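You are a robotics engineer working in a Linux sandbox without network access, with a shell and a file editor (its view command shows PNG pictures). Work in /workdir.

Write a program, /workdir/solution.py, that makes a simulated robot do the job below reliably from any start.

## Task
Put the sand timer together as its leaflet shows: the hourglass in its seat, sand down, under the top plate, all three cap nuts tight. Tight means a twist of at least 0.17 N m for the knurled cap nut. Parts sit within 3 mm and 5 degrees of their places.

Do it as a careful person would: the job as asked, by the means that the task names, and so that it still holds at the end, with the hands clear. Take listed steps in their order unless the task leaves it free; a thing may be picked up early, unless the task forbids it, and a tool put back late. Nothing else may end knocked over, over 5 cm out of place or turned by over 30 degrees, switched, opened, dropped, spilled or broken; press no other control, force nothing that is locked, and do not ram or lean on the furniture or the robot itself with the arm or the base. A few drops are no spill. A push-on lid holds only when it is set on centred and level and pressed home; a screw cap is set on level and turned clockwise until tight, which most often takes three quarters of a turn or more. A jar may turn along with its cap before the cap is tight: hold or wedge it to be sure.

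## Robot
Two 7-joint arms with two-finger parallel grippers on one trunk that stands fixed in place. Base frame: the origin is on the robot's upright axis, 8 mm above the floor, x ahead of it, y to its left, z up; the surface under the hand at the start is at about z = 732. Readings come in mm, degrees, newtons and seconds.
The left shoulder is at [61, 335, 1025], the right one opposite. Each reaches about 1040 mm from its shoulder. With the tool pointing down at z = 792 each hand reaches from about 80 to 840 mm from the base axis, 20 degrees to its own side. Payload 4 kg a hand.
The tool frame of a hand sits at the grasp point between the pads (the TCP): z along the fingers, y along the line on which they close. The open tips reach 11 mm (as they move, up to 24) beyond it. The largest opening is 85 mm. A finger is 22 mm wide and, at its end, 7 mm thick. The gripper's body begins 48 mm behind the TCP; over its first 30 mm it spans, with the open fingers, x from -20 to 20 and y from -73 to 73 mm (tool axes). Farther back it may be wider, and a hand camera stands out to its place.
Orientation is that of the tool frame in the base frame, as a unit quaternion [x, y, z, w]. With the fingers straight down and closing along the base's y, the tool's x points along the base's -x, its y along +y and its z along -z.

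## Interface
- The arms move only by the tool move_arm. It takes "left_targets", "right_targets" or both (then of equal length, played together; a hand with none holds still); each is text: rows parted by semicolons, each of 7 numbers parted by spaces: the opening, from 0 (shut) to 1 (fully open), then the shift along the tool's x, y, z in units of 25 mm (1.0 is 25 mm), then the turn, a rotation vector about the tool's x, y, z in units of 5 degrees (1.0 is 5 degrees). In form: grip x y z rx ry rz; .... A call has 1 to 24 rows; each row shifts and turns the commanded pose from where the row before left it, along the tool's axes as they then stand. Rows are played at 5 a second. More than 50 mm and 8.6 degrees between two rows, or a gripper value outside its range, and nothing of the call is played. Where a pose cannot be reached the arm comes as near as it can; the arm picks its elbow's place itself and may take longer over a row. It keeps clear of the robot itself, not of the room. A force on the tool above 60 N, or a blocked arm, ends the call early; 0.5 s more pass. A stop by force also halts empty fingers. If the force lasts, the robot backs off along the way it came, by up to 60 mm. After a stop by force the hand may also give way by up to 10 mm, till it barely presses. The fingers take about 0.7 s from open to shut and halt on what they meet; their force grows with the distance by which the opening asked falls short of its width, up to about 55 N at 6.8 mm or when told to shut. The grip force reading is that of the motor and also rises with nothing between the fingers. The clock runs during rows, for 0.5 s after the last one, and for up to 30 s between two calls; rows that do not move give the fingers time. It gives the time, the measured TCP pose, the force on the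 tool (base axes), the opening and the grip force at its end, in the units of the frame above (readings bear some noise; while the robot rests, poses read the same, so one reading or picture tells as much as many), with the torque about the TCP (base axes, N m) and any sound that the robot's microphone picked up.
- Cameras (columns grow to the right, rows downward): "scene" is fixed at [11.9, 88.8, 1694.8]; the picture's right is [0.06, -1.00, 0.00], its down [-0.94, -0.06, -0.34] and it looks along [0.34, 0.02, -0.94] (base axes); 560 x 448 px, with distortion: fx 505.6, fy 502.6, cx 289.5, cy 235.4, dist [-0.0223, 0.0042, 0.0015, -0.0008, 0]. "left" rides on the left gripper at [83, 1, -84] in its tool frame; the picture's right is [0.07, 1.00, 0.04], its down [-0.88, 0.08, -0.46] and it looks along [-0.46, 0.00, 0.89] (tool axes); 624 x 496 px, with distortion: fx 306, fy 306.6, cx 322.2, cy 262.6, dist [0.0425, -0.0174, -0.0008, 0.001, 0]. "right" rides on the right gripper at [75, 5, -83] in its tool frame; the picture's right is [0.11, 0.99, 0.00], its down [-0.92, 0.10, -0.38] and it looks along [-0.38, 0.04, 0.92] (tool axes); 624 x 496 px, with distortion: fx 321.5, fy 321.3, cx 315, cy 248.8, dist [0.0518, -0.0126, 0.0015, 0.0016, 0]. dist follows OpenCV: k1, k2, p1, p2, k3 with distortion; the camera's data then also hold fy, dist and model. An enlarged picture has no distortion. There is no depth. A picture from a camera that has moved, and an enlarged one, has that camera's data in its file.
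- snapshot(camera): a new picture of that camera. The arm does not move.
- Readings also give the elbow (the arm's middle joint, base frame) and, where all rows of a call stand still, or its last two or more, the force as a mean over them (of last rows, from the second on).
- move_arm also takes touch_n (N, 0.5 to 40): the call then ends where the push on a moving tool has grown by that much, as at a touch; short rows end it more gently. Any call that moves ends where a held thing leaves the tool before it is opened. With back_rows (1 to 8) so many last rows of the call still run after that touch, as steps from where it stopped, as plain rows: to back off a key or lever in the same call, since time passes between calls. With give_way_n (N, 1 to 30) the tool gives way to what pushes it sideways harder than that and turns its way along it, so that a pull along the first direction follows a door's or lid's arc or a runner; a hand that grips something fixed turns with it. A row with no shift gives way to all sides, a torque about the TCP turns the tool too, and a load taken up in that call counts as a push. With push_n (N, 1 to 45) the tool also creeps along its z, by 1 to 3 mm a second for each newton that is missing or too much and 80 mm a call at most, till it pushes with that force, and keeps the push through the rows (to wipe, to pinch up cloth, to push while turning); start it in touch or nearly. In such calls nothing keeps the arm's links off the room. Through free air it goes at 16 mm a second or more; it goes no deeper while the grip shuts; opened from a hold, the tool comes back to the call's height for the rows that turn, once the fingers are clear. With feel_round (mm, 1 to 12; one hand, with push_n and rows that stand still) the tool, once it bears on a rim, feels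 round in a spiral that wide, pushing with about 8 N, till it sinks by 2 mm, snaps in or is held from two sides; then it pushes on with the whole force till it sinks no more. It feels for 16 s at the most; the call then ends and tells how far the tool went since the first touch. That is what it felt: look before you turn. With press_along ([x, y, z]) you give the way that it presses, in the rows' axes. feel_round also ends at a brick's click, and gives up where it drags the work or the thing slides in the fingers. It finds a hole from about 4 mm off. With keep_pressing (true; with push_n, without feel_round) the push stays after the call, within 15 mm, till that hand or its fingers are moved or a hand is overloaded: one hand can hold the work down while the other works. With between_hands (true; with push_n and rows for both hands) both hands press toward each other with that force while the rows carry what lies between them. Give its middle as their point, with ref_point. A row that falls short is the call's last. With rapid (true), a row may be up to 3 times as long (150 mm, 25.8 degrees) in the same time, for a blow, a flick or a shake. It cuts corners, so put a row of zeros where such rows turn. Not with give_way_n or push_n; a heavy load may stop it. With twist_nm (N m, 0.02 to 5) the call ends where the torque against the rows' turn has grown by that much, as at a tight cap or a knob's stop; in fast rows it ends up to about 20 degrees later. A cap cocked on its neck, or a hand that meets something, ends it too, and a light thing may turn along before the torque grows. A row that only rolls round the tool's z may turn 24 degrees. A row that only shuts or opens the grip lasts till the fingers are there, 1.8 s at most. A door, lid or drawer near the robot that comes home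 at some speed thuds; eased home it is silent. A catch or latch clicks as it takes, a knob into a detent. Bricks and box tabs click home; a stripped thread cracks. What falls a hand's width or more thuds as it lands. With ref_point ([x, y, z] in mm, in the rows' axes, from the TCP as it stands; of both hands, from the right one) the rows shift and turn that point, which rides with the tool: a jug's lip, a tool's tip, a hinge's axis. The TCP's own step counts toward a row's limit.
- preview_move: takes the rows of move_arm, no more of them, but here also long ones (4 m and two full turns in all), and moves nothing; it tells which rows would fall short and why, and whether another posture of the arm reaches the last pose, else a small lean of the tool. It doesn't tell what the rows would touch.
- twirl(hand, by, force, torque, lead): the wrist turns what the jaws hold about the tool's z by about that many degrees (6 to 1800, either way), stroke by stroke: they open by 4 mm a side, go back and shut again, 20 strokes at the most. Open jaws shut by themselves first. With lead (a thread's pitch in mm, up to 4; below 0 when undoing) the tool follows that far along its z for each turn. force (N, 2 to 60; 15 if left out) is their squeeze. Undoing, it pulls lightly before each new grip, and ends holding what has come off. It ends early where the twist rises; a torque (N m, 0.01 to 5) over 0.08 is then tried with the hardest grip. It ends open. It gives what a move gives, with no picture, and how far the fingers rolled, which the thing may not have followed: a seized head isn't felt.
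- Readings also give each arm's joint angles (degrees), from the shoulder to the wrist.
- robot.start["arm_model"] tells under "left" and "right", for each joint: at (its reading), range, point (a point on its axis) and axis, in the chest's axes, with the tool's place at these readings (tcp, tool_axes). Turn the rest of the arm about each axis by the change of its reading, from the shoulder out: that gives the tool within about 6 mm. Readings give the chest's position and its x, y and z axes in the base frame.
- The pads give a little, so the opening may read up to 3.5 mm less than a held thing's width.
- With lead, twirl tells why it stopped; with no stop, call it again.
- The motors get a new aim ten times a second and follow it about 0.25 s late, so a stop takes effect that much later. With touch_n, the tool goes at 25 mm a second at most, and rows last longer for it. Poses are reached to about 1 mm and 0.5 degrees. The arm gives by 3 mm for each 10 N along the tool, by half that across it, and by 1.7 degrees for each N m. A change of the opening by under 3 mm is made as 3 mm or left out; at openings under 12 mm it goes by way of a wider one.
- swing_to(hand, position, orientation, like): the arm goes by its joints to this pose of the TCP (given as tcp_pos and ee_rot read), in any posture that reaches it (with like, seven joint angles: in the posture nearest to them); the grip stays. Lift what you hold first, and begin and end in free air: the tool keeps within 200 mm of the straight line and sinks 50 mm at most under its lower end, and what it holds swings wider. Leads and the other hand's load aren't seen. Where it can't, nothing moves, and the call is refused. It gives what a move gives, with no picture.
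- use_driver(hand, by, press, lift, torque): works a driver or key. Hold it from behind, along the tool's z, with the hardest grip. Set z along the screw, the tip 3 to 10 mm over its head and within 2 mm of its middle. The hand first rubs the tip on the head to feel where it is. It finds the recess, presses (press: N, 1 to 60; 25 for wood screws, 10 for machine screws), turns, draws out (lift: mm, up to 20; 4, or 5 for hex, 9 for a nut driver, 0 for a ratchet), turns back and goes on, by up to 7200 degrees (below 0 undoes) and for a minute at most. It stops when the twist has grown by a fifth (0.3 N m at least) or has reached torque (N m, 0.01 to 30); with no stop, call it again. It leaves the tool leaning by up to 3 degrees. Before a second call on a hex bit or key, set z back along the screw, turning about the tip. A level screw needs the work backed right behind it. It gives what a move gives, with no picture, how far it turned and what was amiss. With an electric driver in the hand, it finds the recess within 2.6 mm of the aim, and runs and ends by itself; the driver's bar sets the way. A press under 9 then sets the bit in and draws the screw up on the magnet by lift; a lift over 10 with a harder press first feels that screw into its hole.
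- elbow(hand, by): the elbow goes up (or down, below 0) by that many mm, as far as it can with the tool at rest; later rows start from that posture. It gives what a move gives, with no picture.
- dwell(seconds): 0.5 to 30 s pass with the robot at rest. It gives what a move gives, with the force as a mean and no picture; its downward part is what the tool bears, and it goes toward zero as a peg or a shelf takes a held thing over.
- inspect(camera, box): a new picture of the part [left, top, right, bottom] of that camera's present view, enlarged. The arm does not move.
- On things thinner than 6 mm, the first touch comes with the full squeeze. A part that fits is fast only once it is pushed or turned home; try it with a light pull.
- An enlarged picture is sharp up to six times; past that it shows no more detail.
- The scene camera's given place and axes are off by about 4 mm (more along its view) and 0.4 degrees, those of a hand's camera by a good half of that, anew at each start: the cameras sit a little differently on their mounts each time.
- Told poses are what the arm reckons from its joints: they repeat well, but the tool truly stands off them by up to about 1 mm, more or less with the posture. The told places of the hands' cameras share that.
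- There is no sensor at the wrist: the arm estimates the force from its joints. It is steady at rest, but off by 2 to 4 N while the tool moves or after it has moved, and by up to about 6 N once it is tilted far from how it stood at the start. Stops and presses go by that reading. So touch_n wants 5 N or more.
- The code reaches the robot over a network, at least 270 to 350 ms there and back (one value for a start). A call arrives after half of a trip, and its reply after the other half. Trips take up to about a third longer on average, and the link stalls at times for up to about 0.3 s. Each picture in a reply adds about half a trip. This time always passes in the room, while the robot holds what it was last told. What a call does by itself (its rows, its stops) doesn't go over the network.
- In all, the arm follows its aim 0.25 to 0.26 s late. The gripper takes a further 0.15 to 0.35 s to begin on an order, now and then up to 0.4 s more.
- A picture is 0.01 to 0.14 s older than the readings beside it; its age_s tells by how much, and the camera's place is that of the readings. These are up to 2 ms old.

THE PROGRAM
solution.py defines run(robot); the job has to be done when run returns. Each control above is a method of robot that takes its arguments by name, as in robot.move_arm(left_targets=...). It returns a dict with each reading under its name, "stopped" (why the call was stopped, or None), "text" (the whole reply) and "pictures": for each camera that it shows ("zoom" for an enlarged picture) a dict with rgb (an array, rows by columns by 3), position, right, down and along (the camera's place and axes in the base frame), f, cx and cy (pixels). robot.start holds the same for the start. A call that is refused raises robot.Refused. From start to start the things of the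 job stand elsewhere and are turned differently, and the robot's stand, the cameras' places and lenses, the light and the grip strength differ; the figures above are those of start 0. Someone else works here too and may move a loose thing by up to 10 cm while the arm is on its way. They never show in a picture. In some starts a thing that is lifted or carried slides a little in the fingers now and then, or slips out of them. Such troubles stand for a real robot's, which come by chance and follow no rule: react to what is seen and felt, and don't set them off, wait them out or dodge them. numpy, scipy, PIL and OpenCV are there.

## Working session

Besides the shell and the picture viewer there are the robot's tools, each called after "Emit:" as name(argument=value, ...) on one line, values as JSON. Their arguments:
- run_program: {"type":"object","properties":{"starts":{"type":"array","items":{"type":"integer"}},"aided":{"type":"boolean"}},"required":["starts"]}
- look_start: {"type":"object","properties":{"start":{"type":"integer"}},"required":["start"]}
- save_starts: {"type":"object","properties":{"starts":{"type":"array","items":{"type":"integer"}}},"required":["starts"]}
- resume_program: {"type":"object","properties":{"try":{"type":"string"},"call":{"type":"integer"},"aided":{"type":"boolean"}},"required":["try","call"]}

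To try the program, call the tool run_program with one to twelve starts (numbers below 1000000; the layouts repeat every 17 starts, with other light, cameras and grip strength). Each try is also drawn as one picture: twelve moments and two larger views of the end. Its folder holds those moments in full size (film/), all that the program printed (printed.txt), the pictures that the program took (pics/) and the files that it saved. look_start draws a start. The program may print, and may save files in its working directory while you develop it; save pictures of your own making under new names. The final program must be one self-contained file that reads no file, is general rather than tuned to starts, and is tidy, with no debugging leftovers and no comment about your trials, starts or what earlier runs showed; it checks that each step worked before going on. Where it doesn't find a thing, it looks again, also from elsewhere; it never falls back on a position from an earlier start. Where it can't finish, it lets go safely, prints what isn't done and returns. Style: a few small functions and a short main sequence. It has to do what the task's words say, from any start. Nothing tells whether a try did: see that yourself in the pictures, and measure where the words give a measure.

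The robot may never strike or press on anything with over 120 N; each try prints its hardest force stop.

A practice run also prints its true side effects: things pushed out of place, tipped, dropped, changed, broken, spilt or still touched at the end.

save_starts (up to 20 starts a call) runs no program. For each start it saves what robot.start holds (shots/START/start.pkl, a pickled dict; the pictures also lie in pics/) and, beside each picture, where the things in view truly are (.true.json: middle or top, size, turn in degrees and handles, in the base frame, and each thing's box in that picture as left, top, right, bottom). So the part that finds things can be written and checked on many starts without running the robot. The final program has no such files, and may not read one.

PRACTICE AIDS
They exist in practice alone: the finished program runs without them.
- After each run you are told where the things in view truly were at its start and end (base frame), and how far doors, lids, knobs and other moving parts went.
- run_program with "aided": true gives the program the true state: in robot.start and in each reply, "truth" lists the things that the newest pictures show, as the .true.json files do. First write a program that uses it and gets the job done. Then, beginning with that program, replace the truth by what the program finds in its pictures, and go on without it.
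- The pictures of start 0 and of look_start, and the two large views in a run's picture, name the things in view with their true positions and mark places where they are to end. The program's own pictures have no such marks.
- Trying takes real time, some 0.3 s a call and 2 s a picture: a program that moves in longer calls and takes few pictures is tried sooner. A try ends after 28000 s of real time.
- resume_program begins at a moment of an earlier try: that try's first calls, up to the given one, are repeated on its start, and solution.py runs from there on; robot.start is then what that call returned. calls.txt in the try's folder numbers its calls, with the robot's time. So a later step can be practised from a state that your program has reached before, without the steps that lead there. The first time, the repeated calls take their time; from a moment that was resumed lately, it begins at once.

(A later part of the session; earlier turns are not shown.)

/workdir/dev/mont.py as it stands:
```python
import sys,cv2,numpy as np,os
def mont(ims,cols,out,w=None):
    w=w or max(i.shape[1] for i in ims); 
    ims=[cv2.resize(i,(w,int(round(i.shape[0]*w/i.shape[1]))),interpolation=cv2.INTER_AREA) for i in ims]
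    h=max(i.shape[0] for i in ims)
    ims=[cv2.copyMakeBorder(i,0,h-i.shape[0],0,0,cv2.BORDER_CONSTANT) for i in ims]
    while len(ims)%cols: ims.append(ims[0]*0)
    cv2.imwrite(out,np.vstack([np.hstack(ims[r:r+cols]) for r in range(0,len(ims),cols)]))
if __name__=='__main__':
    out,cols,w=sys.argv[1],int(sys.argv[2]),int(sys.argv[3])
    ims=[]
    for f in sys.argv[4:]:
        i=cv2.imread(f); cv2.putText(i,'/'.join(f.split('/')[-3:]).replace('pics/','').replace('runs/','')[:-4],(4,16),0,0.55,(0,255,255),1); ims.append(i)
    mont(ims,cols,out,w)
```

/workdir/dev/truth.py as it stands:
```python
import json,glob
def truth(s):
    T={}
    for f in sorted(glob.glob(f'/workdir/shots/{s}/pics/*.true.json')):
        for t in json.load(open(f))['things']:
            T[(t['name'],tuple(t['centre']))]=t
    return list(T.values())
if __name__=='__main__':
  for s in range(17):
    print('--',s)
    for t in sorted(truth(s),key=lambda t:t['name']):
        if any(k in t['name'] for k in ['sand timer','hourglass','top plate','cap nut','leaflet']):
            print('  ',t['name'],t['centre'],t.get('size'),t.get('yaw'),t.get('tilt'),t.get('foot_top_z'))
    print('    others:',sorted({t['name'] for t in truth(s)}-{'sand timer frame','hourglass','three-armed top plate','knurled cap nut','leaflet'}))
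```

```bash
cd /workdir; cat dev/p7*.py; cat dev/dbg.py; cat dev/lg.sh
```

```text
# ---------------------------------------------------------------- the steps

SWEEP = lathe((3, 30), (44, 52), (70, 72), (104, 106), (150, 106))   # the room that a hand needs to turn a nut


def on_the_thread(bench, arm):
    """Lift the held nut. If the frame comes along, the thread has taken the nut, and both are lowered again."""
    frame, stand = bench.frame, bench.frame.pose
    arm.move(raised(arm.aim, 22), step=5)
    score = fit(frame, [arm.close_up(frame.surface)], bench.parts, level_slack(frame, 4), 6)
    frame.local = stand
    return score < 0.7 and arm.feel(28)


def mount(bench, part, seat):
    """Lower the held part to `seat` on the frame, feeling round for the place where it sinks."""
    arm, frame = bench.worker, bench.frame
    sink = part.kind.sink * part.scale
    enough = {HOURGLASS: 0.6, PLATE: 0.8, NUT: 0.35}[part.kind] * sink

    def hand(x=0.0, y=0.0, z=0.0):
        return frame.pose @ seat @ rigid((x, y, sink + z)) @ inv(part.local)

    def look():
        arm.move(at_height(arm.aim, hand(z=24)[2, 3]), hand(x=55 * (part.kind is PLATE), z=24), step=10)
        locate(bench, arm, frame)
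        check_hold(bench, arm, part)

    def sunk(x, y):
        arm.creep(*[hand(x, y, z) for z in (17, 11)])
        if not arm.feel(sink + 21):
            raise Trouble(f"there is nothing under the {part.kind.name}")
        return hand()[2, 3] - arm.pose[2, 3]

    if part.kind is NUT:    # it sinks so little that the height of its underside is felt first, beside the bore
        look()
        part.local = part.local @ rigid(UP * np.clip(sunk(0, 4.3 * part.scale), -8, 8))
    for x, y in ((0, 0), (1.3, 0), (-1.3, 0), (0, 1.3), (0, -1.3), (2.6, 0), (-2.6, 0)):
        look()
        if sunk(x, y) > enough or (part.kind is NUT and on_the_thread(bench, arm)):
            break
    else:
        raise Trouble(f"the {part.kind.name} does not go into its place")
    part.carrier, part.local = frame, seat
    let_go(bench, arm)


def over(bench, arm, point):
    """The fingertips at a point on the frame, turned so that the camera sees it against the table, not the wood."""
    inward = bearing(bench.frame.place - point)
    return backed(hand_pose(point, inward + np.clip(wrap(arm.outward(point) - inward), -90, 90)), TIP)


def install(bench, part, put):
    """Fetch a part, put it on the frame, see that it sits right and, if it is a nut, tighten it."""
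    arm, frame = bench.worker, bench.frame
    if part.carrier is frame:
        make_way(bench, arm)
        travel(bench, arm, over(bench, arm, part.place))
    else:
        fetch(bench, part)
        put(bench, part)
    seat = part.local
    locate(bench, arm, frame)
    locate(bench, arm, part)
    shift, turn = between(seat, part.local)
    if norm(shift) > 2.5 or norm(turn) > 3:
        part.local = seat
        raise Trouble(f"the {part.kind.name} does not sit right")
    if part.kind is not PLATE:
        part.local = seat
    if part.kind is NUT:
        tighten(bench, part)
    bench.finished.append(part)


def handiest(bench, part, seats):
    """Of seats that differ only by a turn, the one that leaves the wrist least twisted."""
    return min(seats, key=lambda seat: abs(bench.worker.twist(bench.frame.pose @ seat @ inv(part.local))))


def put_hourglass(bench, glass):
    arm, frame = bench.worker, bench.frame
    side = bearing(glass.place - frame.place)
    seats = [rigid(UP * SEAT * frame.scale, UP * (side + turn - frame.yaw)) for turn in (75, -75)]
    seat = handiest(bench, glass, seats)
    lookout = rigid(min(apart(glass.place, frame.place), 190) * toward(side) + UP * 40)
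    arm.move(lookout @ frame.pose @ seat @ inv(glass.local), step=12)
    locate(bench, arm, frame)
    check_hold(bench, arm, glass)
    travel(bench, arm, frame.pose @ seat @ inv(glass.local))
    mount(bench, glass, seat)


def put_plate(bench, plate):
    frame = bench.frame
    seat = handiest(bench, plate, [rigid(UP * SHOULDER * frame.scale, UP * turn) for turn in POST_ANGLES])
    travel(bench, bench.worker, frame.pose @ seat @ rigid((55, 0, 0)) @ inv(plate.local))
    mount(bench, plate, seat)


def put_nut(bench, nut):
    frame = bench.frame
    free = [post for post in POSTS if all(apart(frame.at(post), part.place) > 20 for part in bench.finished)]
    post = min(free, key=lambda post: apart(frame.at(post), nut.place))
    place = frame.scale * (post + UP * (STUD_TIP - NUT.sink))
    seat = rigid(place, UP * (heading_of(over(bench, bench.worker, frame.at(post))) + 180 - frame.yaw))
    travel(bench, bench.worker, frame.pose @ seat @ inv(nut.local))
    mount(bench, nut, seat)


def plan_hold(bench, arm, nut):
    """An arm's way to another post than this nut's, clear of all that the turning hand sweeps, if there is one."""
    frame, options = bench.frame, []
    sweep = (*nut.place[:2], frame.at(UP * PLATE_TOP)[2]) + rings(SWEEP, 36)
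    posts = frame.at(POSTS + UP * WAIST)
    for post in posts[apart(posts, nut.place) > 20]:
        points = bench.obstacles()
        points = np.vstack([points[(apart(points, post) > 6) | (abs(points[:, 2] - post[2]) > 50)], sweep])
        for lean, turn in itertools.product((65, 80), range(-90, 91, 10)):
            way = bench.approach(backed(hand_pose(post, bearing(frame.place - post) + turn, lean), 13))
            room = clearance(way[1:], arm.opening, points) if all(map(arm.likes, way)) else 0
            if room > 2:
                options.append((min(room, 12) - abs(turn) / 20 - lean / 5, way))
    return next((way for _, way in sorted(options, key=lambda option: -option[0]) if arm.reaches(*way)), None)


def hold_frame(bench, nut):
    """Bring one hand over the nut and let the other grip a post. Gives the two in this order."""
    frame = bench.frame
    for turner, holder in ((bench.worker, bench.helper), (bench.helper, bench.worker)):
        make_way(bench, turner)
        travel(bench, turner, over(bench, turner, nut.place))
        locate(bench, turner, frame)
        holder.opening = 26
        way = plan_hold(bench, holder, nut)
        if way:
            holder.move(way[0])
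            locate(bench, turner, frame)
            holder.creep(*way[1:])
            holder.jaws(0)
            check_width(holder, FRAME, frame.scale)
            return turner, holder
    raise Trouble("no post is within reach")


def tighten(bench, nut):
    """With the frame held, turn the nut down until it is tight."""
    arm, holder = hold_frame(bench, nut)

    def on_nut():
        return over(bench, arm, nut.at(NUT.grasps[0]))

    def gap_under_nut():
        arm.opening = NUT.width * nut.scale + 12
        arm.move(at_height(arm.aim, on_nut()[2, 3] + 30), raised(on_nut(), 30), step=10)
        locate(bench, arm, bench.frame)
        locate(bench, arm, nut, (0.2, 0.2, 3, 0, 0, 0), reach=3)
        return nut.local[2, 3] - PLATE_TOP * nut.scale

    gap_under_nut()
    for torque in TORQUES:
        arm.creep(*[raised(on_nut(), height) for height in (18, 6, 0)])
        tight = arm.screw(900, torque) and arm.screw(90, torque)
        gap = gap_under_nut()
        if tight:
            break
    let_go(bench, holder)
    park(bench, holder)
    if not tight or gap > 2:
        raise Trouble("the nut does not come down tight on the plate")


def withdraw(bench, on_the_spot):
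    """Put down what is held, let go of everything else and take the hands away."""
    for arm in (bench.worker, bench.helper):
        if bench.load(arm) and arm.width > EMPTY and not on_the_spot:
            set_down(bench, arm)
        else:
            let_go(bench, arm)
    for arm in (bench.helper, bench.worker):
        park(bench, arm)


def assemble(bench):
    """Look at the whole table and do what is still to be done."""
    survey(bench)
    if not bench.measured:
        measure(bench)
    if bench.plate.carrier is not bench.frame:    # until the plate guards it, the hourglass can be knocked out again
        bench.finished.clear()
    for part, put in zip(bench.parts[1:], (put_hourglass, put_plate, put_nut, put_nut, put_nut)):
        if part not in bench.finished:
            install(bench, part, put)


def attempt(bench, step, *arguments):
    """Tells whether a step went through."""
    try:
        step(bench, *arguments)
    except (Trouble, bench.robot.Refused) as trouble:
        print(f"Trouble: {trouble}.")
        return False
    return True


def run(robot):
    bench = Bench(robot)
    for _ in range(ATTEMPTS):
        assembled = attempt(bench, assemble)
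        hands_clear = any(attempt(bench, withdraw, retry > 2) for retry in range(7))
        if assembled or not hands_clear or bench.worker.reading["t"] > PATIENCE:
            break
    left = [part.kind.name for part in bench.parts[1:] if part not in bench.finished]
    print(f"Not done: fitting the {', '.join(left)}." if left else "The sand timer is assembled.")


# ======== debugging wrapper (development only)
import pickle, time, traceback
_run = run
def log(*a):
    with open('log.txt', 'a') as f: f.write(' '.join(map(str, a)) + '\n')
_fit = fit
def fit(part, views, scene, slack, reach, *a, **k):
    b = part.local; q = _fit(part, views, scene, slack, reach, *a, **k); d = between(b, part.local)
    if traceback.extract_stack()[-2].name == '<listcomp>' or traceback.extract_stack()[-2].name == 'examine': EX.append('%.2f' % q); return q
    if len(views) > 1 and q < 0.6: return q
    log('   FIT', part.kind.name, 'held' if isinstance(part.carrier, Arm) else '', len(views), 'q%.2f' % q, 'd', d[0], d[1], 'at', part.local[:3, 3], '%.1f' % part.yaw, 's%.3f' % part.scale)
    return q
EX = []
_examine, _bore = examine, shows_bore
def shows_bore(*a):
    c = _bore(*a); EX.append('bore %.3f' % c); return c
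def examine(bench, part):
    EX.clear()
    try: _examine(bench, part)
    finally: log('   EXAM', part.kind.name, 'up', part.upright, part.middle, 'axis', part.pose[:3, 2], *EX)
_cal = calibrate
def calibrate(frame, views, *a, **k):
    q = _cal(frame, views, *a, **k); log('   CAL', frame.place, '%.1f s%.3f' % (frame.yaw, frame.scale), *between(np.eye(4), views[-1].arm.camera_error)); return q
_creep, _feel = Arm.creep, Arm.feel
def creep(self, *poses):
    for p in poses:
        _creep(self, p); self.last = p; log('   ERR', *between(p, self.pose))
def feel(self, depth):
    r = _feel(self, depth); log('   FEEL', *between(self.last, self.pose)); return r
Arm.creep, Arm.feel = creep, feel
_print = print
def print(*a): log('PRINT', *a); _print(*a)
class Spy:
    def __init__(s, robot):
        for c in ('left', 'right'):
            if c not in robot.start['pictures']: robot.start['pictures'][c] = robot.snapshot(camera=c)['pictures'][c]
        s.r = robot; s.start = robot.start; s.Refused = robot.Refused; s.rec = [('start', {}, s.slim(robot.start))]
    def slim(s, r):
        r = dict(r); r['pictures'] = {c: {k: (v if k != 'rgb' else int(np.asarray(v).sum())) for k, v in p.items()} for c, p in r.get('pictures', {}).items()}
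        return r
    def __getattr__(s, name):
        def call(**kw):
            who = [f.name for f in traceback.extract_stack()[:-1]]
            who = '>'.join(w for w in dict.fromkeys(who[len(who) - who[::-1].index('run'):]) if not w.startswith('<') and w not in ('attempt', 'move', 'install', 'fetch'))
            try: r = getattr(s.r, name)(**kw)
            except s.Refused as e:
                s.rec.append((name, kw, str(e))); log(len(s.rec) - 1, who, name, 'REFUSED', e); raise
            s.rec.append((name, kw, s.slim(r)))
            side = kw.get('hand') or ('left' if 'left_targets' in kw else 'right')
            extra = [l[:150].replace("the force on the tool changed by as much as was asked; the commanded pose now lies on the row's line, as far along as", 'TOUCH') for l in r['text'].split('\n') if not l.startswith(('left_', 'right_', 'chest', 't:', 'right joints', 'left joints'))]
            if 't' in r:
                g = lambda k: r[side + '_' + k]
                R = Rotation.from_quat(g('ee_rot')).as_matrix()
                log(len(s.rec) - 1, who, side[0], 't%.0f' % r['t'], g('tcp_pos'), 'h%.1f l%.1f' % (wrap(heading_of(R)), np.degrees(np.arctan2(R[2, 0], -R[2, 2]))), 'F', g('wrist_force'), 'w', g('gripper_width'), g('grip_force'), 'q7', g('joint angles')[6], 'ez', g('elbow')[2], *extra)
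            else: log(len(s.rec) - 1, who, name, *(extra if name == 'preview_move' else []))
            return r
        return call
def run(robot):
    np.set_printoptions(precision=2, suppress=True, linewidth=200)
    spy = Spy(robot); t = time.time()
    try: _run(spy)
    finally:
        log('real', time.time() - t, 'cpu', time.process_time())
        pickle.dump(spy.rec, open('rec.pkl', 'wb'))
#!/bin/bash
grep -v "inspect$\|snapshot$" /workdir/runs/$1/log.txt | sed 's/  */ /g; s/\[ /[/g; s/ \]/]/g'
```

View /workdir/runs/034_start80/film.png

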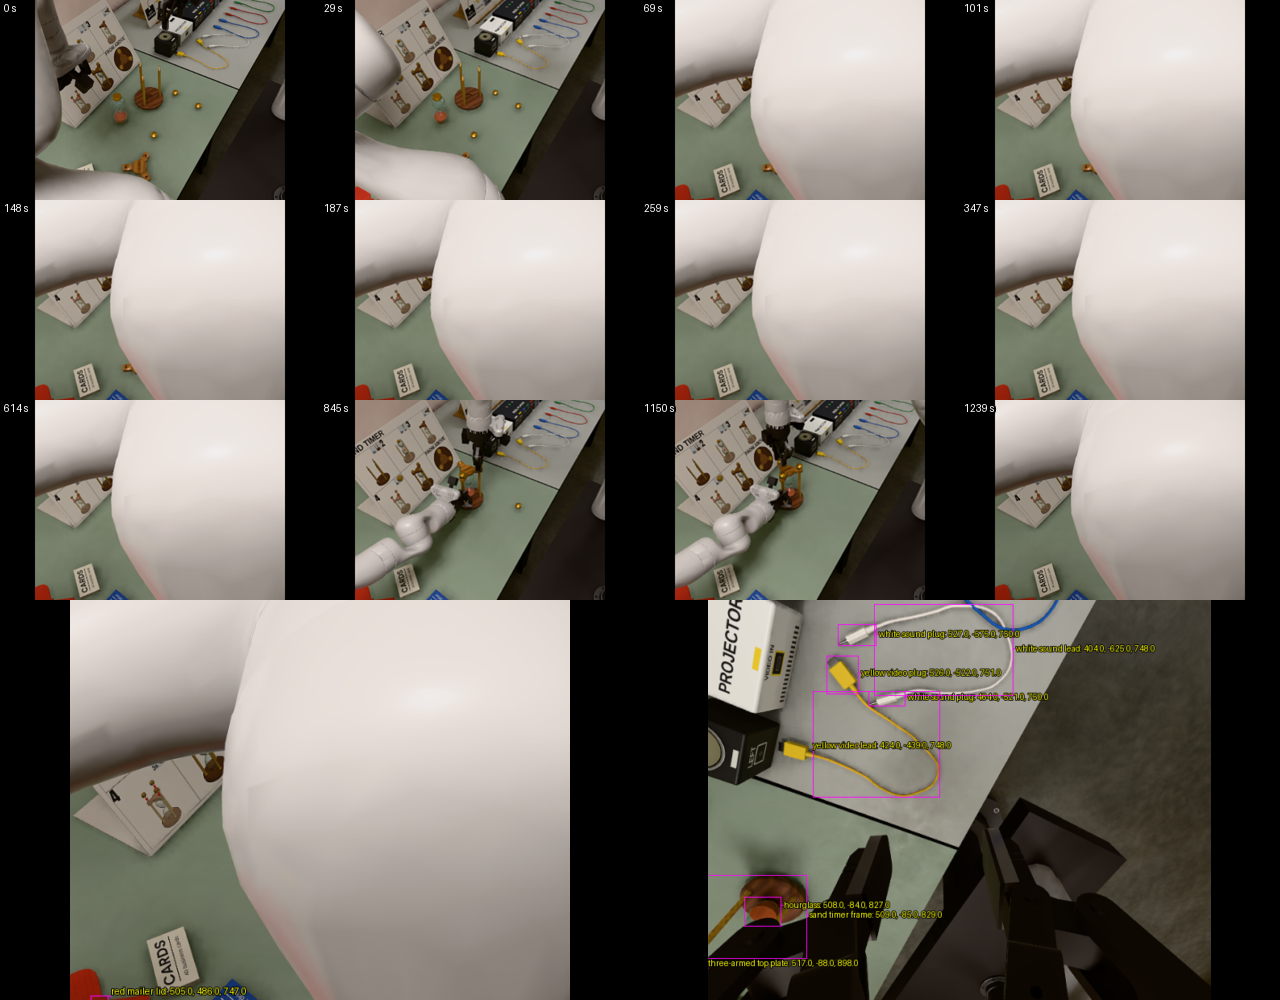

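```bash
cd /workdir; ls runs/034_start80; ls runs/034_start80/pics | tail -12; dev/lg.sh 034_start80 | tail -30 | cut -c1-220
```

```text
calls.txt
film
film.png
log.txt
pics
printed.txt
rec.pkl
solution.py
398_zoom.json
398_zoom.png
399_zoom.json
399_zoom.png
407_zoom.json
407_zoom.png
408_zoom.json
408_zoom.png
415_zoom.json
415_zoom.png
416_zoom.json
416_zoom.png
360 assemble>tighten>creep>guarded r t1161 [549.4, -98.0, 950.0] h72.4 l0.0 F [-0.3, -0.1, 2.2] w 32.8 0.1 q7 40.8 ez 1362.0
 ERR [-0.1 0.02 0.22] [0.41 0.02 0.01]
361 assemble>tighten>creep>guarded r t1162 [549.8, -97.9, 938.2] h72.4 l0.1 F [-0.3, 0.2, 1.8] w 32.8 0.0 q7 40.3 ez 1361.0
 ERR [0.12 0.37 0.02] [-0.39 0.14 0.01]
362 assemble>tighten>creep>guarded r t1164 [549.4, -98.5, 932.4] h72.4 l-0.0 F [-0.5, 0.0, 1.6] w 32.8 0.1 q7 40.6 ez 1358.0
 ERR [-0.57 0.17 -0.18] [0.32 -0.05 0.01]
363 assemble>tighten>screw r t1193 [548.6, -98.0, 932.2] h14.8 l-0.3 F [0.3, -0.1, 0.3] w 32.5 0.0 q7 -11.0 ez 1362.0 fingers rolled: 279.0 strokes: 4 stopped: the twist at the wrist rose to the torque asked for
364 assemble>tighten>screw r t1205 [548.6, -98.0, 932.6] h13.1 l-0.3 F [0.6, 0.2, 1.0] w 32.5 0.0 q7 -12.6 ez 1362.1 fingers rolled: 0.0 strokes: 2 stopped: the twist at the wrist rose to the torque asked for
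365 assemble>tighten>gap_under_nut r t1209 [548.8, -97.7, 962.5] h72.6 l-0.1 F [-0.3, -0.8, 0.9] w 32.5 0.1 q7 40.2 ez 1365.0
 FIT frame 1 q0.96 d [-0.31 -0.11 0.] [0. 0. -0.11] at [509.01 -85.24 745.3] -17.7 s1.053
 FIT cap nut 1 q1.00 d [-0.01 -0.02 -0.87] [0. 0. 0.] at [42.01 0.05 159.39] -107.7 s1.053
368 assemble>tighten>let_go>jaws l t1212 [497.5, -33.0, 832.6] h-77.7 l64.9 F [-0.5, 0.4, -3.2] w 20.4 0.1 q7 126.0 ez 1054.9
369 assemble>tighten>let_go>reaches preview_move every row is in reach
370 assemble>tighten>let_go l t1215 [482.5, 37.8, 866.5] h-77.7 l65.0 F [-0.4, -0.4, -1.1] w 20.4 0.2 q7 124.0 ez 1117.9
371 assemble>tighten>park l t1217 [482.2, 39.2, 993.4] h-77.6 l64.8 F [0.4, 0.0, -1.8] w 20.4 0.0 q7 114.2 ez 1277.0
372 assemble>tighten>park>reaches preview_move every row is in reach
373 assemble>tighten>park l t1223 [381.2, 519.8, 1080.1] h60.2 l-0.3 F [1.3, -3.2, -1.7] w 20.4 0.0 q7 -27.0 ez 1441.0
374 assemble>tighten>park>swing l t1224 [379.6, 520.3, 1080.0] h60.1 l-0.2 F [1.5, -1.7, -2.1] w 20.4 0.0 q7 -27.8 ez 1441.0
375 withdraw>let_go>jaws r t1226 [549.1, -97.5, 962.6] h72.5 l-0.1 F [0.3, 0.2, 2.0] w 43.5 0.1 q7 40.1 ez 1365.0
376 withdraw>let_go>reaches preview_move every row is in reach
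377 withdraw>let_go r t1228 [549.2, -97.7, 990.1] h72.5 l0.0 F [0.2, 0.1, 0.6] w 43.5 0.1 q7 40.5 ez 1370.1
378 withdraw>let_go>jaws l t1230 [379.8, 520.2, 1079.9] h60.1 l-0.3 F [1.3, -1.7, -2.0] w 31.6 0.1 q7 -27.8 ez 1441.0
379 withdraw>let_go>reaches preview_move every row is in reach
380 withdraw>let_go l t1231 [379.8, 520.2, 1079.9] h60.1 l-0.3 F [1.5, -1.7, -2.0] w 31.6 0.1 q7 -27.8 ez 1441.0
381 withdraw>park r t1232 [549.2, -97.8, 989.6] h72.5 l-0.1 F [0.0, 0.0, 0.3] w 43.5 0.0 q7 40.5 ez 1369.1
382 withdraw>park>reaches preview_move every row is in reach
383 withdraw>park r t1237 [379.9, -520.4, 1080.3] h-60.0 l0.1 F [0.0, 0.3, 1.9] w 43.5 0.0 q7 -25.7 ez 1441.0
384 withdraw>park>swing r t1239 [380.2, -520.5, 1079.5] h-59.7 l0.2 F [-0.8, 0.0, 0.6] w 43.5 0.0 q7 -27.4 ez 1441.0
PRINT The sand timer is assembled.
real 2061.381822824478 cpu 21.836104004
```

```bash
cd /workdir; cat runs/034_start91/printed.txt; dev/lg.sh 034_start91 | grep -n "PRINT\|EXAM" | cut -c1-200
```

```text
Trouble: the left arm did not arrive: stopped in row 7 (left hand): the held thing left the tool; the commanded pose is now the measured one.
Trouble: the right arm did not arrive: stopped in row 5 (right hand): the held thing left the tool; the commanded pose is now the measured one.
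Trouble: the right arm did not arrive: stopped in row 6 (right hand): the held thing left the tool; the commanded pose is now the measured one.
Trouble: the right arm did not arrive: stopped in row 22 (right hand): the held thing left the tool; the commanded pose is now the measured one.
Trouble: the left arm did not arrive: stopped in row 5 (left hand): the held thing left the tool; the commanded pose is now the measured one.
Trouble: the cap nut was not found.
Trouble: the cap nut was not found.
Trouble: the cap nut was not found.
Trouble: the frame is not where it was expected.
The sand timer is assembled.
76: EXAM hourglass up 1 [479.01 48.11 818.03] axis [0. 0. 1.] 1.00 1.00 0.03 0.13 0.17 0.00 0.11 0.00 0.00 0.33 0.29 0.00 0.06 0.00
111: EXAM top plate up 1 [492.99 217.18 754.61] axis [0. 0. 1.] 1.00 0.09 0.03 0.13 0.02 0.17 0.04 0.17 0.03 0.17 0.02 0.16 0.02 0.19 bore 0.000
134:PRINT Trouble: the left arm did not arrive: stopped in row 7 (left hand): the held thing left the tool; the commanded pose is now the measured one.
166: EXAM top plate up 1 [487.9 153.01 754.61] axis [0. 0. 1.] 1.00 0.12 0.13 0.13 0.12 0.12 0.16 0.19 0.12 0.15 0.12 0.17 0.13 0.20 bore 0.000
200: EXAM cap nut up 1 [662.04 45.76 756.66] axis [0. 0. 1.] 1.00 1.00 0.44 0.47 0.42 0.39 0.36 0.36 0.43 0.48 0.43 0.41 0.40 0.42 bore 0.000
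217:PRINT Trouble: the right arm did not arrive: stopped in row 5 (right hand): the held thing left the tool; the commanded pose is now the measured one.
245: EXAM cap nut up 1 [659.82 42.23 756.66] axis [0. 0. 1.] 1.00 1.00 0.42 0.44 0.39 0.43 0.41 0.36 0.38 0.38 0.40 0.38 0.40 0.43 bore 0.000
262:PRINT Trouble: the right arm did not arrive: stopped in row 6 (right hand): the held thing left the tool; the commanded pose is now the measured one.
290: EXAM cap nut up 1 [664.76 37.84 756.66] axis [0. 0. 1.] 1.00 1.00 0.40 0.44 0.42 0.45 0.40 0.38 0.46 0.37 0.47 0.36 0.40 0.40 bore 0.000
317: EXAM cap nut up 1 [470.89 80.45 756.66] axis [0. 0. 1.] 1.00 1.00 0.39 0.41 0.44 0.39 0.35 0.41 0.47 0.54 0.49 0.50 0.42 0.41 bore 0.000
335:PRINT Trouble: the right arm did not arrive: stopped in row 22 (right hand): the held thing left the tool; the commanded pose is now the measured one.
419: EXAM cap nut up 1 [658.08 92.92 756.66] axis [0. 0. 1.] 1.00 1.00 0.42 0.44 0.45 0.47 0.47 0.42 0.37 0.39 0.39 0.43 0.38 0.40 bore 0.000
440:PRINT Trouble: the left arm did not arrive: stopped in row 5 (left hand): the held thing left the tool; the commanded pose is now the measured one.
524: EXAM cap nut up 1 [657.98 92.53 756.66] axis [0. 0. 1.] 1.00 1.00 0.42 0.45 0.47 0.44 0.45 0.39 0.45 0.37 0.45 0.41 0.44 0.37 bore 0.000
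559: EXAM cap nut up 1 [472.75 98.03 756.66] axis [-0. -0. 1.] 1.00 1.00 0.41 0.46 0.42 0.43 0.46 0.46 0.50 0.46 0.46 0.45 0.40 0.43 bore 0.000
656: EXAM cap nut up 1 [498.24 -10.06 756.66] axis [0. 0. 1.]
657:PRINT Trouble: the cap nut was not found.
736: EXAM cap nut up 1 [498.24 -10.06 756.66] axis [0. 0. 1.]
737:PRINT Trouble: the cap nut was not found.
818: EXAM cap nut up 1 [498.24 -10.06 756.66] axis [0. 0. 1.]
819:PRINT Trouble: the cap nut was not found.
896: EXAM cap nut up 1 [516.26 -8.51 756.66] axis [0. 0. 1.] 0.42 0.92 0.44 0.40 0.46 0.33 0.37 0.38 0.36 0.43 0.45 0.37 0.41 0.40 bore 0.000
938:PRINT Trouble: the frame is not where it was expected.
971: EXAM cap nut up 1 [491.98 -11.72 756.66] axis [0. 0. 1.] 1.00 1.00 0.46 0.44 0.47 0.41 0.41 0.41 0.48 0.46 0.48 0.47 0.41 0.42 bore 0.000
1069: EXAM cap nut up 1 [430.35 -140.38 756.66] axis [0. 0. 1.] 1.00 1.00 0.43 0.44 0.46 0.43 0.44 0.43 0.48 0.54 0.47 0.49 0.41 0.42 bore 0.000
1177:PRINT The sand timer is assembled.
```

View /workdir/runs/034_start80/pics/415_zoom.png

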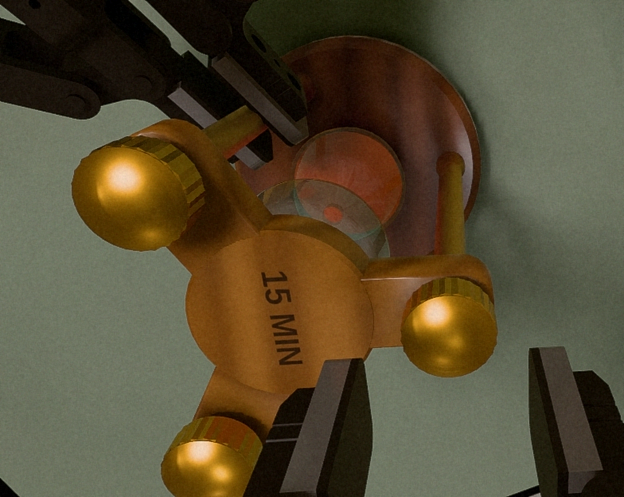

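```bash
cd /workdir; dev/lg.sh 034_start91 | sed -n '325,420p' | cut -c1-190 | grep -v "preview_move\|ERR"; cat dev/off.py dev/t16.py
```

```text
 FIT cap nut 1 q1.00 d [0.17 -0.31 0.] [0. 0. -0.03] at [470.55 80.55 747.8] -135.0 s1.081
274 assemble>pick>creep>guarded r t557 [470.8, 80.4, 794.7] h45.3 l-0.2 F [1.9, -1.1, -1.6] w 40.0 0.0 q7 -19.7 ez 1266.0
275 assemble>pick>creep>guarded r t559 [469.6, 80.9, 780.5] h44.8 l0.2 F [2.7, -0.9, 1.6] w 40.0 0.1 q7 -21.0 ez 1261.1
276 assemble>pick>creep>guarded r t560 [470.8, 80.1, 774.0] h45.1 l-0.1 F [2.8, -0.2, 0.4] w 40.0 0.0 q7 -20.4 ez 1256.0
277 assemble>pick>jaws r t563 [470.9, 80.1, 774.3] h45.1 l-0.1 F [2.8, -0.2, 0.8] w 22.1 48.2 q7 -20.4 ez 1256.2
278 assemble>pick r t565 [471.8, 80.1, 824.0] h45.1 l-0.1 F [0.6, 0.5, -1.8] w 22.1 47.9 q7 -19.4 ez 1278.1
279 assemble>put_nut>travel>guarded r t570 [567.0, -67.5, 946.4] h-0.9 l-0.5 F [1.0, 0.2, 1.1] w 0.0 38.1 q7 -39.1 ez 1336.2 heard: thud stopped in row 22 (right hand): the held thing left t
PRINT Trouble: the right arm did not arrive: stopped in row 22 (right hand): the held thing left the tool; the commanded pose is now the measured one.
280 withdraw>let_go>jaws r t572 [566.9, -67.6, 946.6] h-0.9 l-0.5 F [1.5, -0.6, 1.3] w 10.9 0.1 q7 -39.1 ez 1336.2
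282 withdraw>let_go r t575 [567.1, -67.4, 993.3] h-0.8 l-0.3 F [1.4, 0.1, -1.2] w 10.9 0.0 q7 -37.9 ez 1345.1
283 withdraw>let_go>jaws l t576 [380.4, 519.6, 1079.7] h59.9 l0.0 F [-1.2, -0.8, -0.1] w 84.8 0.1 q7 -28.1 ez 1441.0
285 withdraw>let_go l t578 [380.4, 519.6, 1079.7] h59.9 l0.0 F [-1.2, -0.8, -0.1] w 84.8 0.1 q7 -28.1 ez 1441.0
286 withdraw>park r t579 [566.9, -67.3, 992.7] h-0.9 l-0.3 F [1.5, 0.0, -1.2] w 10.9 0.1 q7 -38.0 ez 1345.0
288 withdraw>park r t584 [380.6, -519.6, 1080.8] h-59.8 l-0.1 F [0.4, 1.6, 0.7] w 10.9 0.0 q7 -29.0 ez 1441.1
289 withdraw>park>swing r t586 [380.8, -519.6, 1080.0] h-59.8 l0.0 F [0.7, 1.5, 0.5] w 10.9 0.1 q7 -28.0 ez 1440.8
290 assemble>survey>travel l t589 [360.0, 320.1, 1075.2] h89.9 l-0.2 F [-0.7, 0.1, 0.7] w 84.8 0.0 q7 -91.0 ez 1445.0
292 assemble>survey>travel l t592 [339.5, 119.9, 1075.1] h75.0 l0.2 F [-0.2, -0.3, 0.7] w 84.8 0.1 q7 -115.6 ez 1443.0
294 assemble>survey>travel l t596 [559.8, 120.1, 1076.8] h75.1 l0.0 F [-0.1, -1.1, 0.8] w 84.8 0.1 q7 -105.5 ez 1373.0
296 assemble>survey>travel l t599 [580.5, 318.9, 1075.5] h89.9 l-0.2 F [-0.4, -1.5, 1.3] w 84.8 0.1 q7 -97.0 ez 1388.9
298 assemble>survey>make_way>park l t602 [580.2, 320.1, 1075.8] h89.9 l-0.2 F [0.6, -1.3, 0.7] w 84.8 0.1 q7 -96.9 ez 1388.9
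300 assemble>survey>make_way>park l t606 [381.5, 519.5, 1080.1] h60.0 l-0.1 F [-0.4, -1.7, 0.6] w 84.8 0.1 q7 -31.3 ez 1441.1
301 assemble>survey>make_way>park>swing l t608 [380.1, 519.6, 1079.9] h60.0 l0.0 F [1.1, -1.5, 0.2] w 84.8 0.0 q7 -28.3 ez 1440.9
302 assemble>survey>travel r t612 [359.1, -319.6, 1075.5] h-90.0 l-0.1 F [1.0, -0.6, 0.2] w 85.1 0.1 q7 -91.4 ez 1445.1
304 assemble>survey>travel r t615 [339.6, -119.6, 1074.9] h-74.8 l0.2 F [0.1, 2.6, 0.9] w 85.1 0.0 q7 -115.4 ez 1443.0
306 assemble>survey>travel r t618 [560.6, -119.7, 1075.3] h-74.9 l0.1 F [-0.1, 0.2, -0.5] w 85.1 0.0 q7 -104.9 ez 1372.1
308 assemble>survey>travel r t622 [580.6, -318.7, 1075.1] h-89.7 l0.0 F [0.7, 0.1, -0.4] w 85.1 0.0 q7 -96.6 ez 1388.9
 FIT frame 8 q0.98 d [1.37 1.08 0.] [0. 0. 0.31] at [594.57 -178.31 747.8] 66.3 s1.081
 FIT cap nut 8 q1.00 d [-0.78 0.95 0.] [0. 0. -0.26] at [659.22 93.45 747.8] -0.3 s1.081
 FIT cap nut 8 q0.84 d [-1.02 -0.28 0.] [0. 0. 0.76] at [493.98 -7.78 747.8] 0.8 s1.081
 FIT cap nut 8 q0.81 d [1.11 -0.52 0.] [0. 0. -0.1] at [516.11 -8.02 747.8] -0.1 s1.081
 FIT cap nut 8 q0.70 d [-0.08 -0.15 0.] [0. 0. -0.15] at [574.92 -302.65 747.8] -0.2 s1.081
 FIT cap nut 8 q0.73 d [0.66 1.29 0.] [0. 0. -0.01] at [573.16 -386.21 747.8] -0.0 s1.081
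 FIT cap nut 8 q0.73 d [5.89 -2.85 0.] [0. 0. -0.53] at [563.39 -382.85 747.8] -0.5 s1.081
 FIT cap nut 8 q0.61 d [-1.67 2.79 0.] [0. 0. 0.35] at [515.83 490.29 747.8] 0.4 s1.081
 FIT cap nut 8 q0.81 d [-0. 1.69 1.79] [-0.71 0. 0.] at [524.65 -11.33 759.31] -24.0 s1.081
 FIT cap nut 8 q0.84 d [0. -2.28 -0.6] [2.52 -0. -0.] at [484.39 -4.62 759.31] 160.0 s1.081
 FIT cap nut 8 q0.69 d [0. 0.24 1.41] [1.43 0. 0.] at [581.44 -391.25 759.31] -32.0 s1.081
 FIT cap nut 8 q0.65 d [0. 0.77 -1.43] [0.58 -0. 0.] at [561.13 -390.25 759.31] -88.0 s1.081
 FIT cap nut 8 q0.84 d [-1.02 -0.28 0.] [0. 0. 0.76] at [493.98 -7.78 747.8] 0.8 s1.081
 FIT cap nut 8 q0.81 d [1.11 -0.52 0.] [0. 0. -0.1] at [516.11 -8.02 747.8] -0.1 s1.081
 FIT cap nut 8 q0.70 d [-0.08 -0.15 0.] [0. 0. -0.15] at [574.92 -302.65 747.8] -0.2 s1.081
 FIT cap nut 8 q0.73 d [0.66 1.29 0.] [0. 0. -0.01] at [573.16 -386.21 747.8] -0.0 s1.081
 FIT cap nut 8 q0.73 d [5.89 -2.85 0.] [0. 0. -0.53] at [563.39 -382.85 747.8] -0.5 s1.081
 FIT cap nut 8 q0.61 d [-1.67 2.79 0.] [0. 0. 0.35] at [515.83 490.29 747.8] 0.4 s1.081
 FIT cap nut 8 q0.81 d [-0. 1.69 1.79] [-0.71 0. 0.] at [524.65 -11.33 759.31] -24.0 s1.081
 FIT cap nut 8 q0.84 d [0. -2.28 -0.6] [2.52 -0. -0.] at [484.39 -4.62 759.31] 160.0 s1.081
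 FIT cap nut 8 q0.69 d [0. 0.24 1.41] [1.43 0. 0.] at [581.44 -391.25 759.31] -32.0 s1.081
 FIT cap nut 8 q0.65 d [0. 0.77 -1.43] [0.58 -0. 0.] at [561.13 -390.25 759.31] -88.0 s1.081
310 assemble>survey>make_way>park r t631 [580.6, -320.0, 1075.3] h-89.7 l0.0 F [1.3, 0.8, 0.4] w 85.1 0.1 q7 -96.5 ez 1388.9
312 assemble>survey>make_way>park r t634 [379.9, -519.6, 1080.3] h-59.9 l-0.3 F [2.5, -0.4, 0.6] w 85.1 0.0 q7 -31.2 ez 1439.7
313 assemble>survey>make_way>park>swing r t636 [380.2, -520.3, 1080.3] h-60.0 l-0.2 F [0.8, 0.5, -0.5] w 85.1 0.1 q7 -28.6 ez 1441.2
314 assemble>survey>travel l t638 [470.2, 439.5, 1075.2] h90.1 l0.1 F [-2.0, -1.4, 1.2] w 84.8 0.0 q7 -72.1 ez 1430.0
316 assemble>survey>travel l t642 [299.3, 199.9, 1074.8] h40.0 l-0.1 F [-0.8, -0.4, 1.9] w 84.8 0.0 q7 -66.6 ez 1444.0
318 assemble>survey>travel l t645 [449.9, 9.2, 1074.9] h20.0 l-0.2 F [0.6, 0.4, 2.0] w 84.8 0.1 q7 -65.4 ez 1395.9
320 assemble>survey>travel l t648 [610.2, 219.4, 1075.5] h20.0 l-0.4 F [-0.6, 0.1, 1.2] w 84.8 0.0 q7 -35.5 ez 1361.9
322 assemble>survey>make_way>park l t650 [610.5, 219.3, 1075.4] h20.0 l-0.2 F [0.1, 0.2, 1.3] w 84.8 0.0 q7 -35.7 ez 1361.9
324 assemble>survey>make_way>park l t654 [380.4, 519.6, 1080.9] h59.9 l-0.1 F [0.5, -0.8, 0.6] w 84.8 0.1 q7 -28.2 ez 1441.0
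325 assemble>survey>make_way>park>swing l t656 [380.2, 519.5, 1079.7] h59.9 l-0.1 F [0.7, -0.1, 0.6] w 84.8 0.0 q7 -28.2 ez 1441.0
326 assemble>survey>travel r t659 [469.6, -440.6, 1076.2] h-89.7 l0.1 F [0.8, 1.7, 0.6] w 85.1 0.0 q7 -71.6 ez 1430.3
328 assemble>survey>travel r t663 [300.0, -199.6, 1075.6] h-39.9 l0.2 F [1.5, 0.3, -1.2] w 85.1 0.0 q7 -66.8 ez 1443.9
330 assemble>survey>travel r t667 [449.3, -10.6, 1075.3] h-20.0 l-0.1 F [0.5, 1.0, 0.2] w 85.1 0.1 q7 -65.4 ez 1397.0
332 assemble>survey>travel r t671 [609.6, -218.4, 1075.6] h-20.0 l-0.0 F [-0.3, -0.5, -0.9] w 85.1 0.0 q7 -35.8 ez 1362.9
 FIT frame 16 q0.97 d [1.46 1.21 0.] [0. 0. 0.43] at [594.49 -178.18 747.8] 66.4 s1.081
 FIT cap nut 16 q0.96 d [-0.86 0.88 0.] [0. 0. -0.17] at [659.14 93.38 747.8] -0.2 s1.081
 FIT cap nut 16 q0.82 d [-1.16 -0.26 0.] [0. 0. 1.09] at [493.84 -7.76 747.8] 1.1 s1.081
 FIT cap nut 16 q0.83 d [1.14 -0.53 0.] [0. 0. 0.23] at [516.14 -8.03 747.8] 0.2 s1.081
 FIT cap nut 16 q0.69 d [2.97 0.38 0.] [0. 0. -0.09] at [575.47 -302.12 747.8] -0.1 s1.081
 FIT cap nut 16 q0.73 d [2.13 -0.05 0.] [0. 0. -0.3] at [564.63 -382.55 747.8] -0.3 s1.081
 FIT cap nut 16 q0.75 d [-3.84 4.3 0.] [0. 0. 0.1] at [573.66 -385.7 747.8] 0.1 s1.081
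 FIT cap nut 16 q0.67 d [-6.18 -1.11 0.] [0. 0. 0.37] at [583.82 -301.11 747.8] 0.4 s1.081
 FIT cap nut 16 q0.84 d [-0. -0.51 0.62] [1.21 0. 0.] at [524.82 -11.32 759.31] -24.0 s1.081
 FIT cap nut 16 q0.84 d [0. -0.4 0.17] [-1.13 -0. -0.] at [484.47 -4.15 759.31] 160.0 s1.081
 FIT cap nut 16 q0.69 d [0. 0.89 0.62] [0.49 0. -0.] at [583.16 -388.92 759.31] -16.0 s1.081
 FIT cap nut 16 q0.63 d [0. 2.95 -1.27] [-2.51 -0. -0.] at [563.3 -390.02 759.31] -88.0 s1.081
 FIT cap nut 16 q0.82 d [-1.16 -0.26 0.] [0. 0. 1.09] at [493.84 -7.76 747.8] 1.1 s1.081
 FIT cap nut 16 q0.83 d [1.14 -0.53 0.] [0. 0. 0.23] at [516.14 -8.03 747.8] 0.2 s1.081
 FIT cap nut 16 q0.69 d [2.97 0.38 0.] [0. 0. -0.09] at [575.47 -302.12 747.8] -0.1 s1.081
 FIT cap nut 16 q0.73 d [2.13 -0.05 0.] [0. 0. -0.3] at [564.63 -382.55 747.8] -0.3 s1.081
 FIT cap nut 16 q0.75 d [-3.84 4.3 0.] [0. 0. 0.1] at [573.66 -385.7 747.8] 0.1 s1.081
 FIT cap nut 16 q0.67 d [-6.18 -1.11 0.] [0. 0. 0.37] at [583.82 -301.11 747.8] 0.4 s1.081
 FIT cap nut 16 q0.84 d [-0. -0.51 0.62] [1.21 0. 0.] at [524.82 -11.32 759.31] -24.0 s1.081
 FIT cap nut 16 q0.84 d [0. -0.4 0.17] [-1.13 -0. -0.] at [484.47 -4.15 759.31] 160.0 s1.081
 FIT cap nut 16 q0.69 d [0. 0.89 0.62] [0.49 0. -0.] at [583.16 -388.92 759.31] -16.0 s1.081
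 FIT cap nut 16 q0.63 d [0. 2.95 -1.27] [-2.51 -0. -0.] at [563.3 -390.02 759.31] -88.0 s1.081
334 assemble>examine>travel r t686 [580.2, 36.8, 992.4] h35.5 l0.0 F [1.0, -0.4, -0.5] w 85.1 0.0 q7 -7.1 ez 1287.9
 EXAM cap nut up 1 [658.08 92.92 756.66] axis [0. 0. 1.] 1.00 1.00 0.42 0.44 0.45 0.47 0.47 0.42 0.37 0.39 0.39 0.43 0.38 0.40 bore 0.000
336 assemble>plan_grasp>make_way>park r t689 [580.3, 36.8, 993.0] h35.5 l0.2 F [1.1, -0.3, -0.3] w 85.1 0.1 q7 -7.1 ez 1287.9
import pickle,glob,os,sys,cv2,numpy as np,json
sys.path.insert(0,'/workdir/dev')
from mont import mont
from truth import truth
def build(parts=None):
    files=sorted(glob.glob('/workdir/dev/p[0-9]*.py'))
    src=''.join(open(f).read() for f in files)
    open('/workdir/dev/S.py','w').write(src)
build()
import S
np.set_printoptions(precision=2, suppress=True, linewidth=200)
class Fake: pass
def load(run,only=None):
    """returns arms, list of (call index, name, View)"""
    run='/workdir/runs/'+run
    rec=pickle.load(open(run+'/rec.pkl','rb'))
    ims={}
    for f in sorted(glob.glob(run+'/pics/*.png')):
        if 'scene' in f: continue
        im=cv2.imread(f)[:,:,::-1].copy(); ims[int(im.sum())]=(im,f)
    def fill(r):
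        for c,p in list(r['pictures'].items()):
            if c!='scene': p['rgb'],p['file']=ims.get(p['rgb'],(np.zeros((496,624,3),np.uint8),None))
    fill(rec[0][2]); rb=Fake(); rb.start=rec[0][2]
    arms={s:S.Arm(rb,s) for s in ('left','right')}; out=[]
    for i,(n,kw,r) in enumerate(rec[1:],1):
        if isinstance(r,str): continue
        if 't' in r:
            for a in arms.values(): a.reading=r
        if n in('snapshot','inspect') and (only is None or i in only):
            fill(r); p=r['pictures'].get('zoom') or r['pictures'][kw['camera']]
            v=S.View(p,arms[kw['camera']]); v.call=i; v.kind=n; v.file=p['file']; out.append(v)
    return arms,out
RUNS=['013_start0']+['014_start%d'%s for s in (18,19,21,22,24,25,26,28,30,31,32,33)]
def start_of(run): return int(run.split('start')[1])
def bgr(v): return np.ascontiguousarray(np.clip(v.rgb,0,255).astype(np.uint8)[:,:,::-1])
def gt(r):
    s=start_of(r)%17; T={}
    for t in truth(s)+truth(s+17): T[(t['name'],tuple(np.round(np.array(t['centre'][:2])/8)))]=t
    out={'nut':[], 'leaflet':[]}
    for t in T.values():
        n=t['name']; c=np.array(t['centre'],float); z=t['foot_top_z'] if 'foot_top_z' in t else [0,0]; c[2]=z[0]
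        if 'timer frame' in n: out['frame']=(c,t['yaw']+90,(z[1]-z[0])/158.5)
        elif n=='hourglass': out['hourglass']=(c,0)
        elif 'top plate' in n: out['plate']=(c-8*S.toward(t['yaw']+90),t['yaw']+90)
        elif 'cap nut' in n: out['nut'].append(c)
        elif 'leaflet' in n: out['leaflet'].append((c,t['yaw'],t['size']))
    return out
def draw(v,parts,scene=None,reach=1.2):
    im=bgr(v); cov=v.cover(scene or parts)
    for p in parts:
        pts,n,e,tol,f,_=S.match_edges(p,v,cov,reach); px=v.project(p.at(pts)); err=((px-e)*n).sum(1)/tol
        for a,b,ff,er in zip(px,e,f,err):
            cv2.circle(im,tuple(np.round(a).astype(int)),1,(0,255,0) if ff and abs(er)<2.5 else (0,0,255) if not ff else (255,0,255),-1)
    return im
from off import *
# usage: t16.py width run:call ...
w=int(sys.argv[1]); ims=[]; cache={}
for a in sys.argv[2:]:
    run,c=a.split(':'); 
    if run not in cache: cache[run]=load(run)[1]
    for c in c.split(','):
        v=min([v for v in cache[run] if v.call>=int(c)],key=lambda v:v.call); im=bgr(v); cv2.putText(im,run[9:]+':'+str(v.call),(5,40),0,1.3,(255,255,0),2); ims.append(cv2.resize(im,(w,int(w*496/624)),interpolation=cv2.INTER_AREA))
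n=1248//w
while len(ims)%n: ims.append(ims[0]*0)
cv2.imwrite('/tmp/a.png',np.vstack([np.hstack(ims[i:i+n]) for i in range(0,len(ims),n)]))
```

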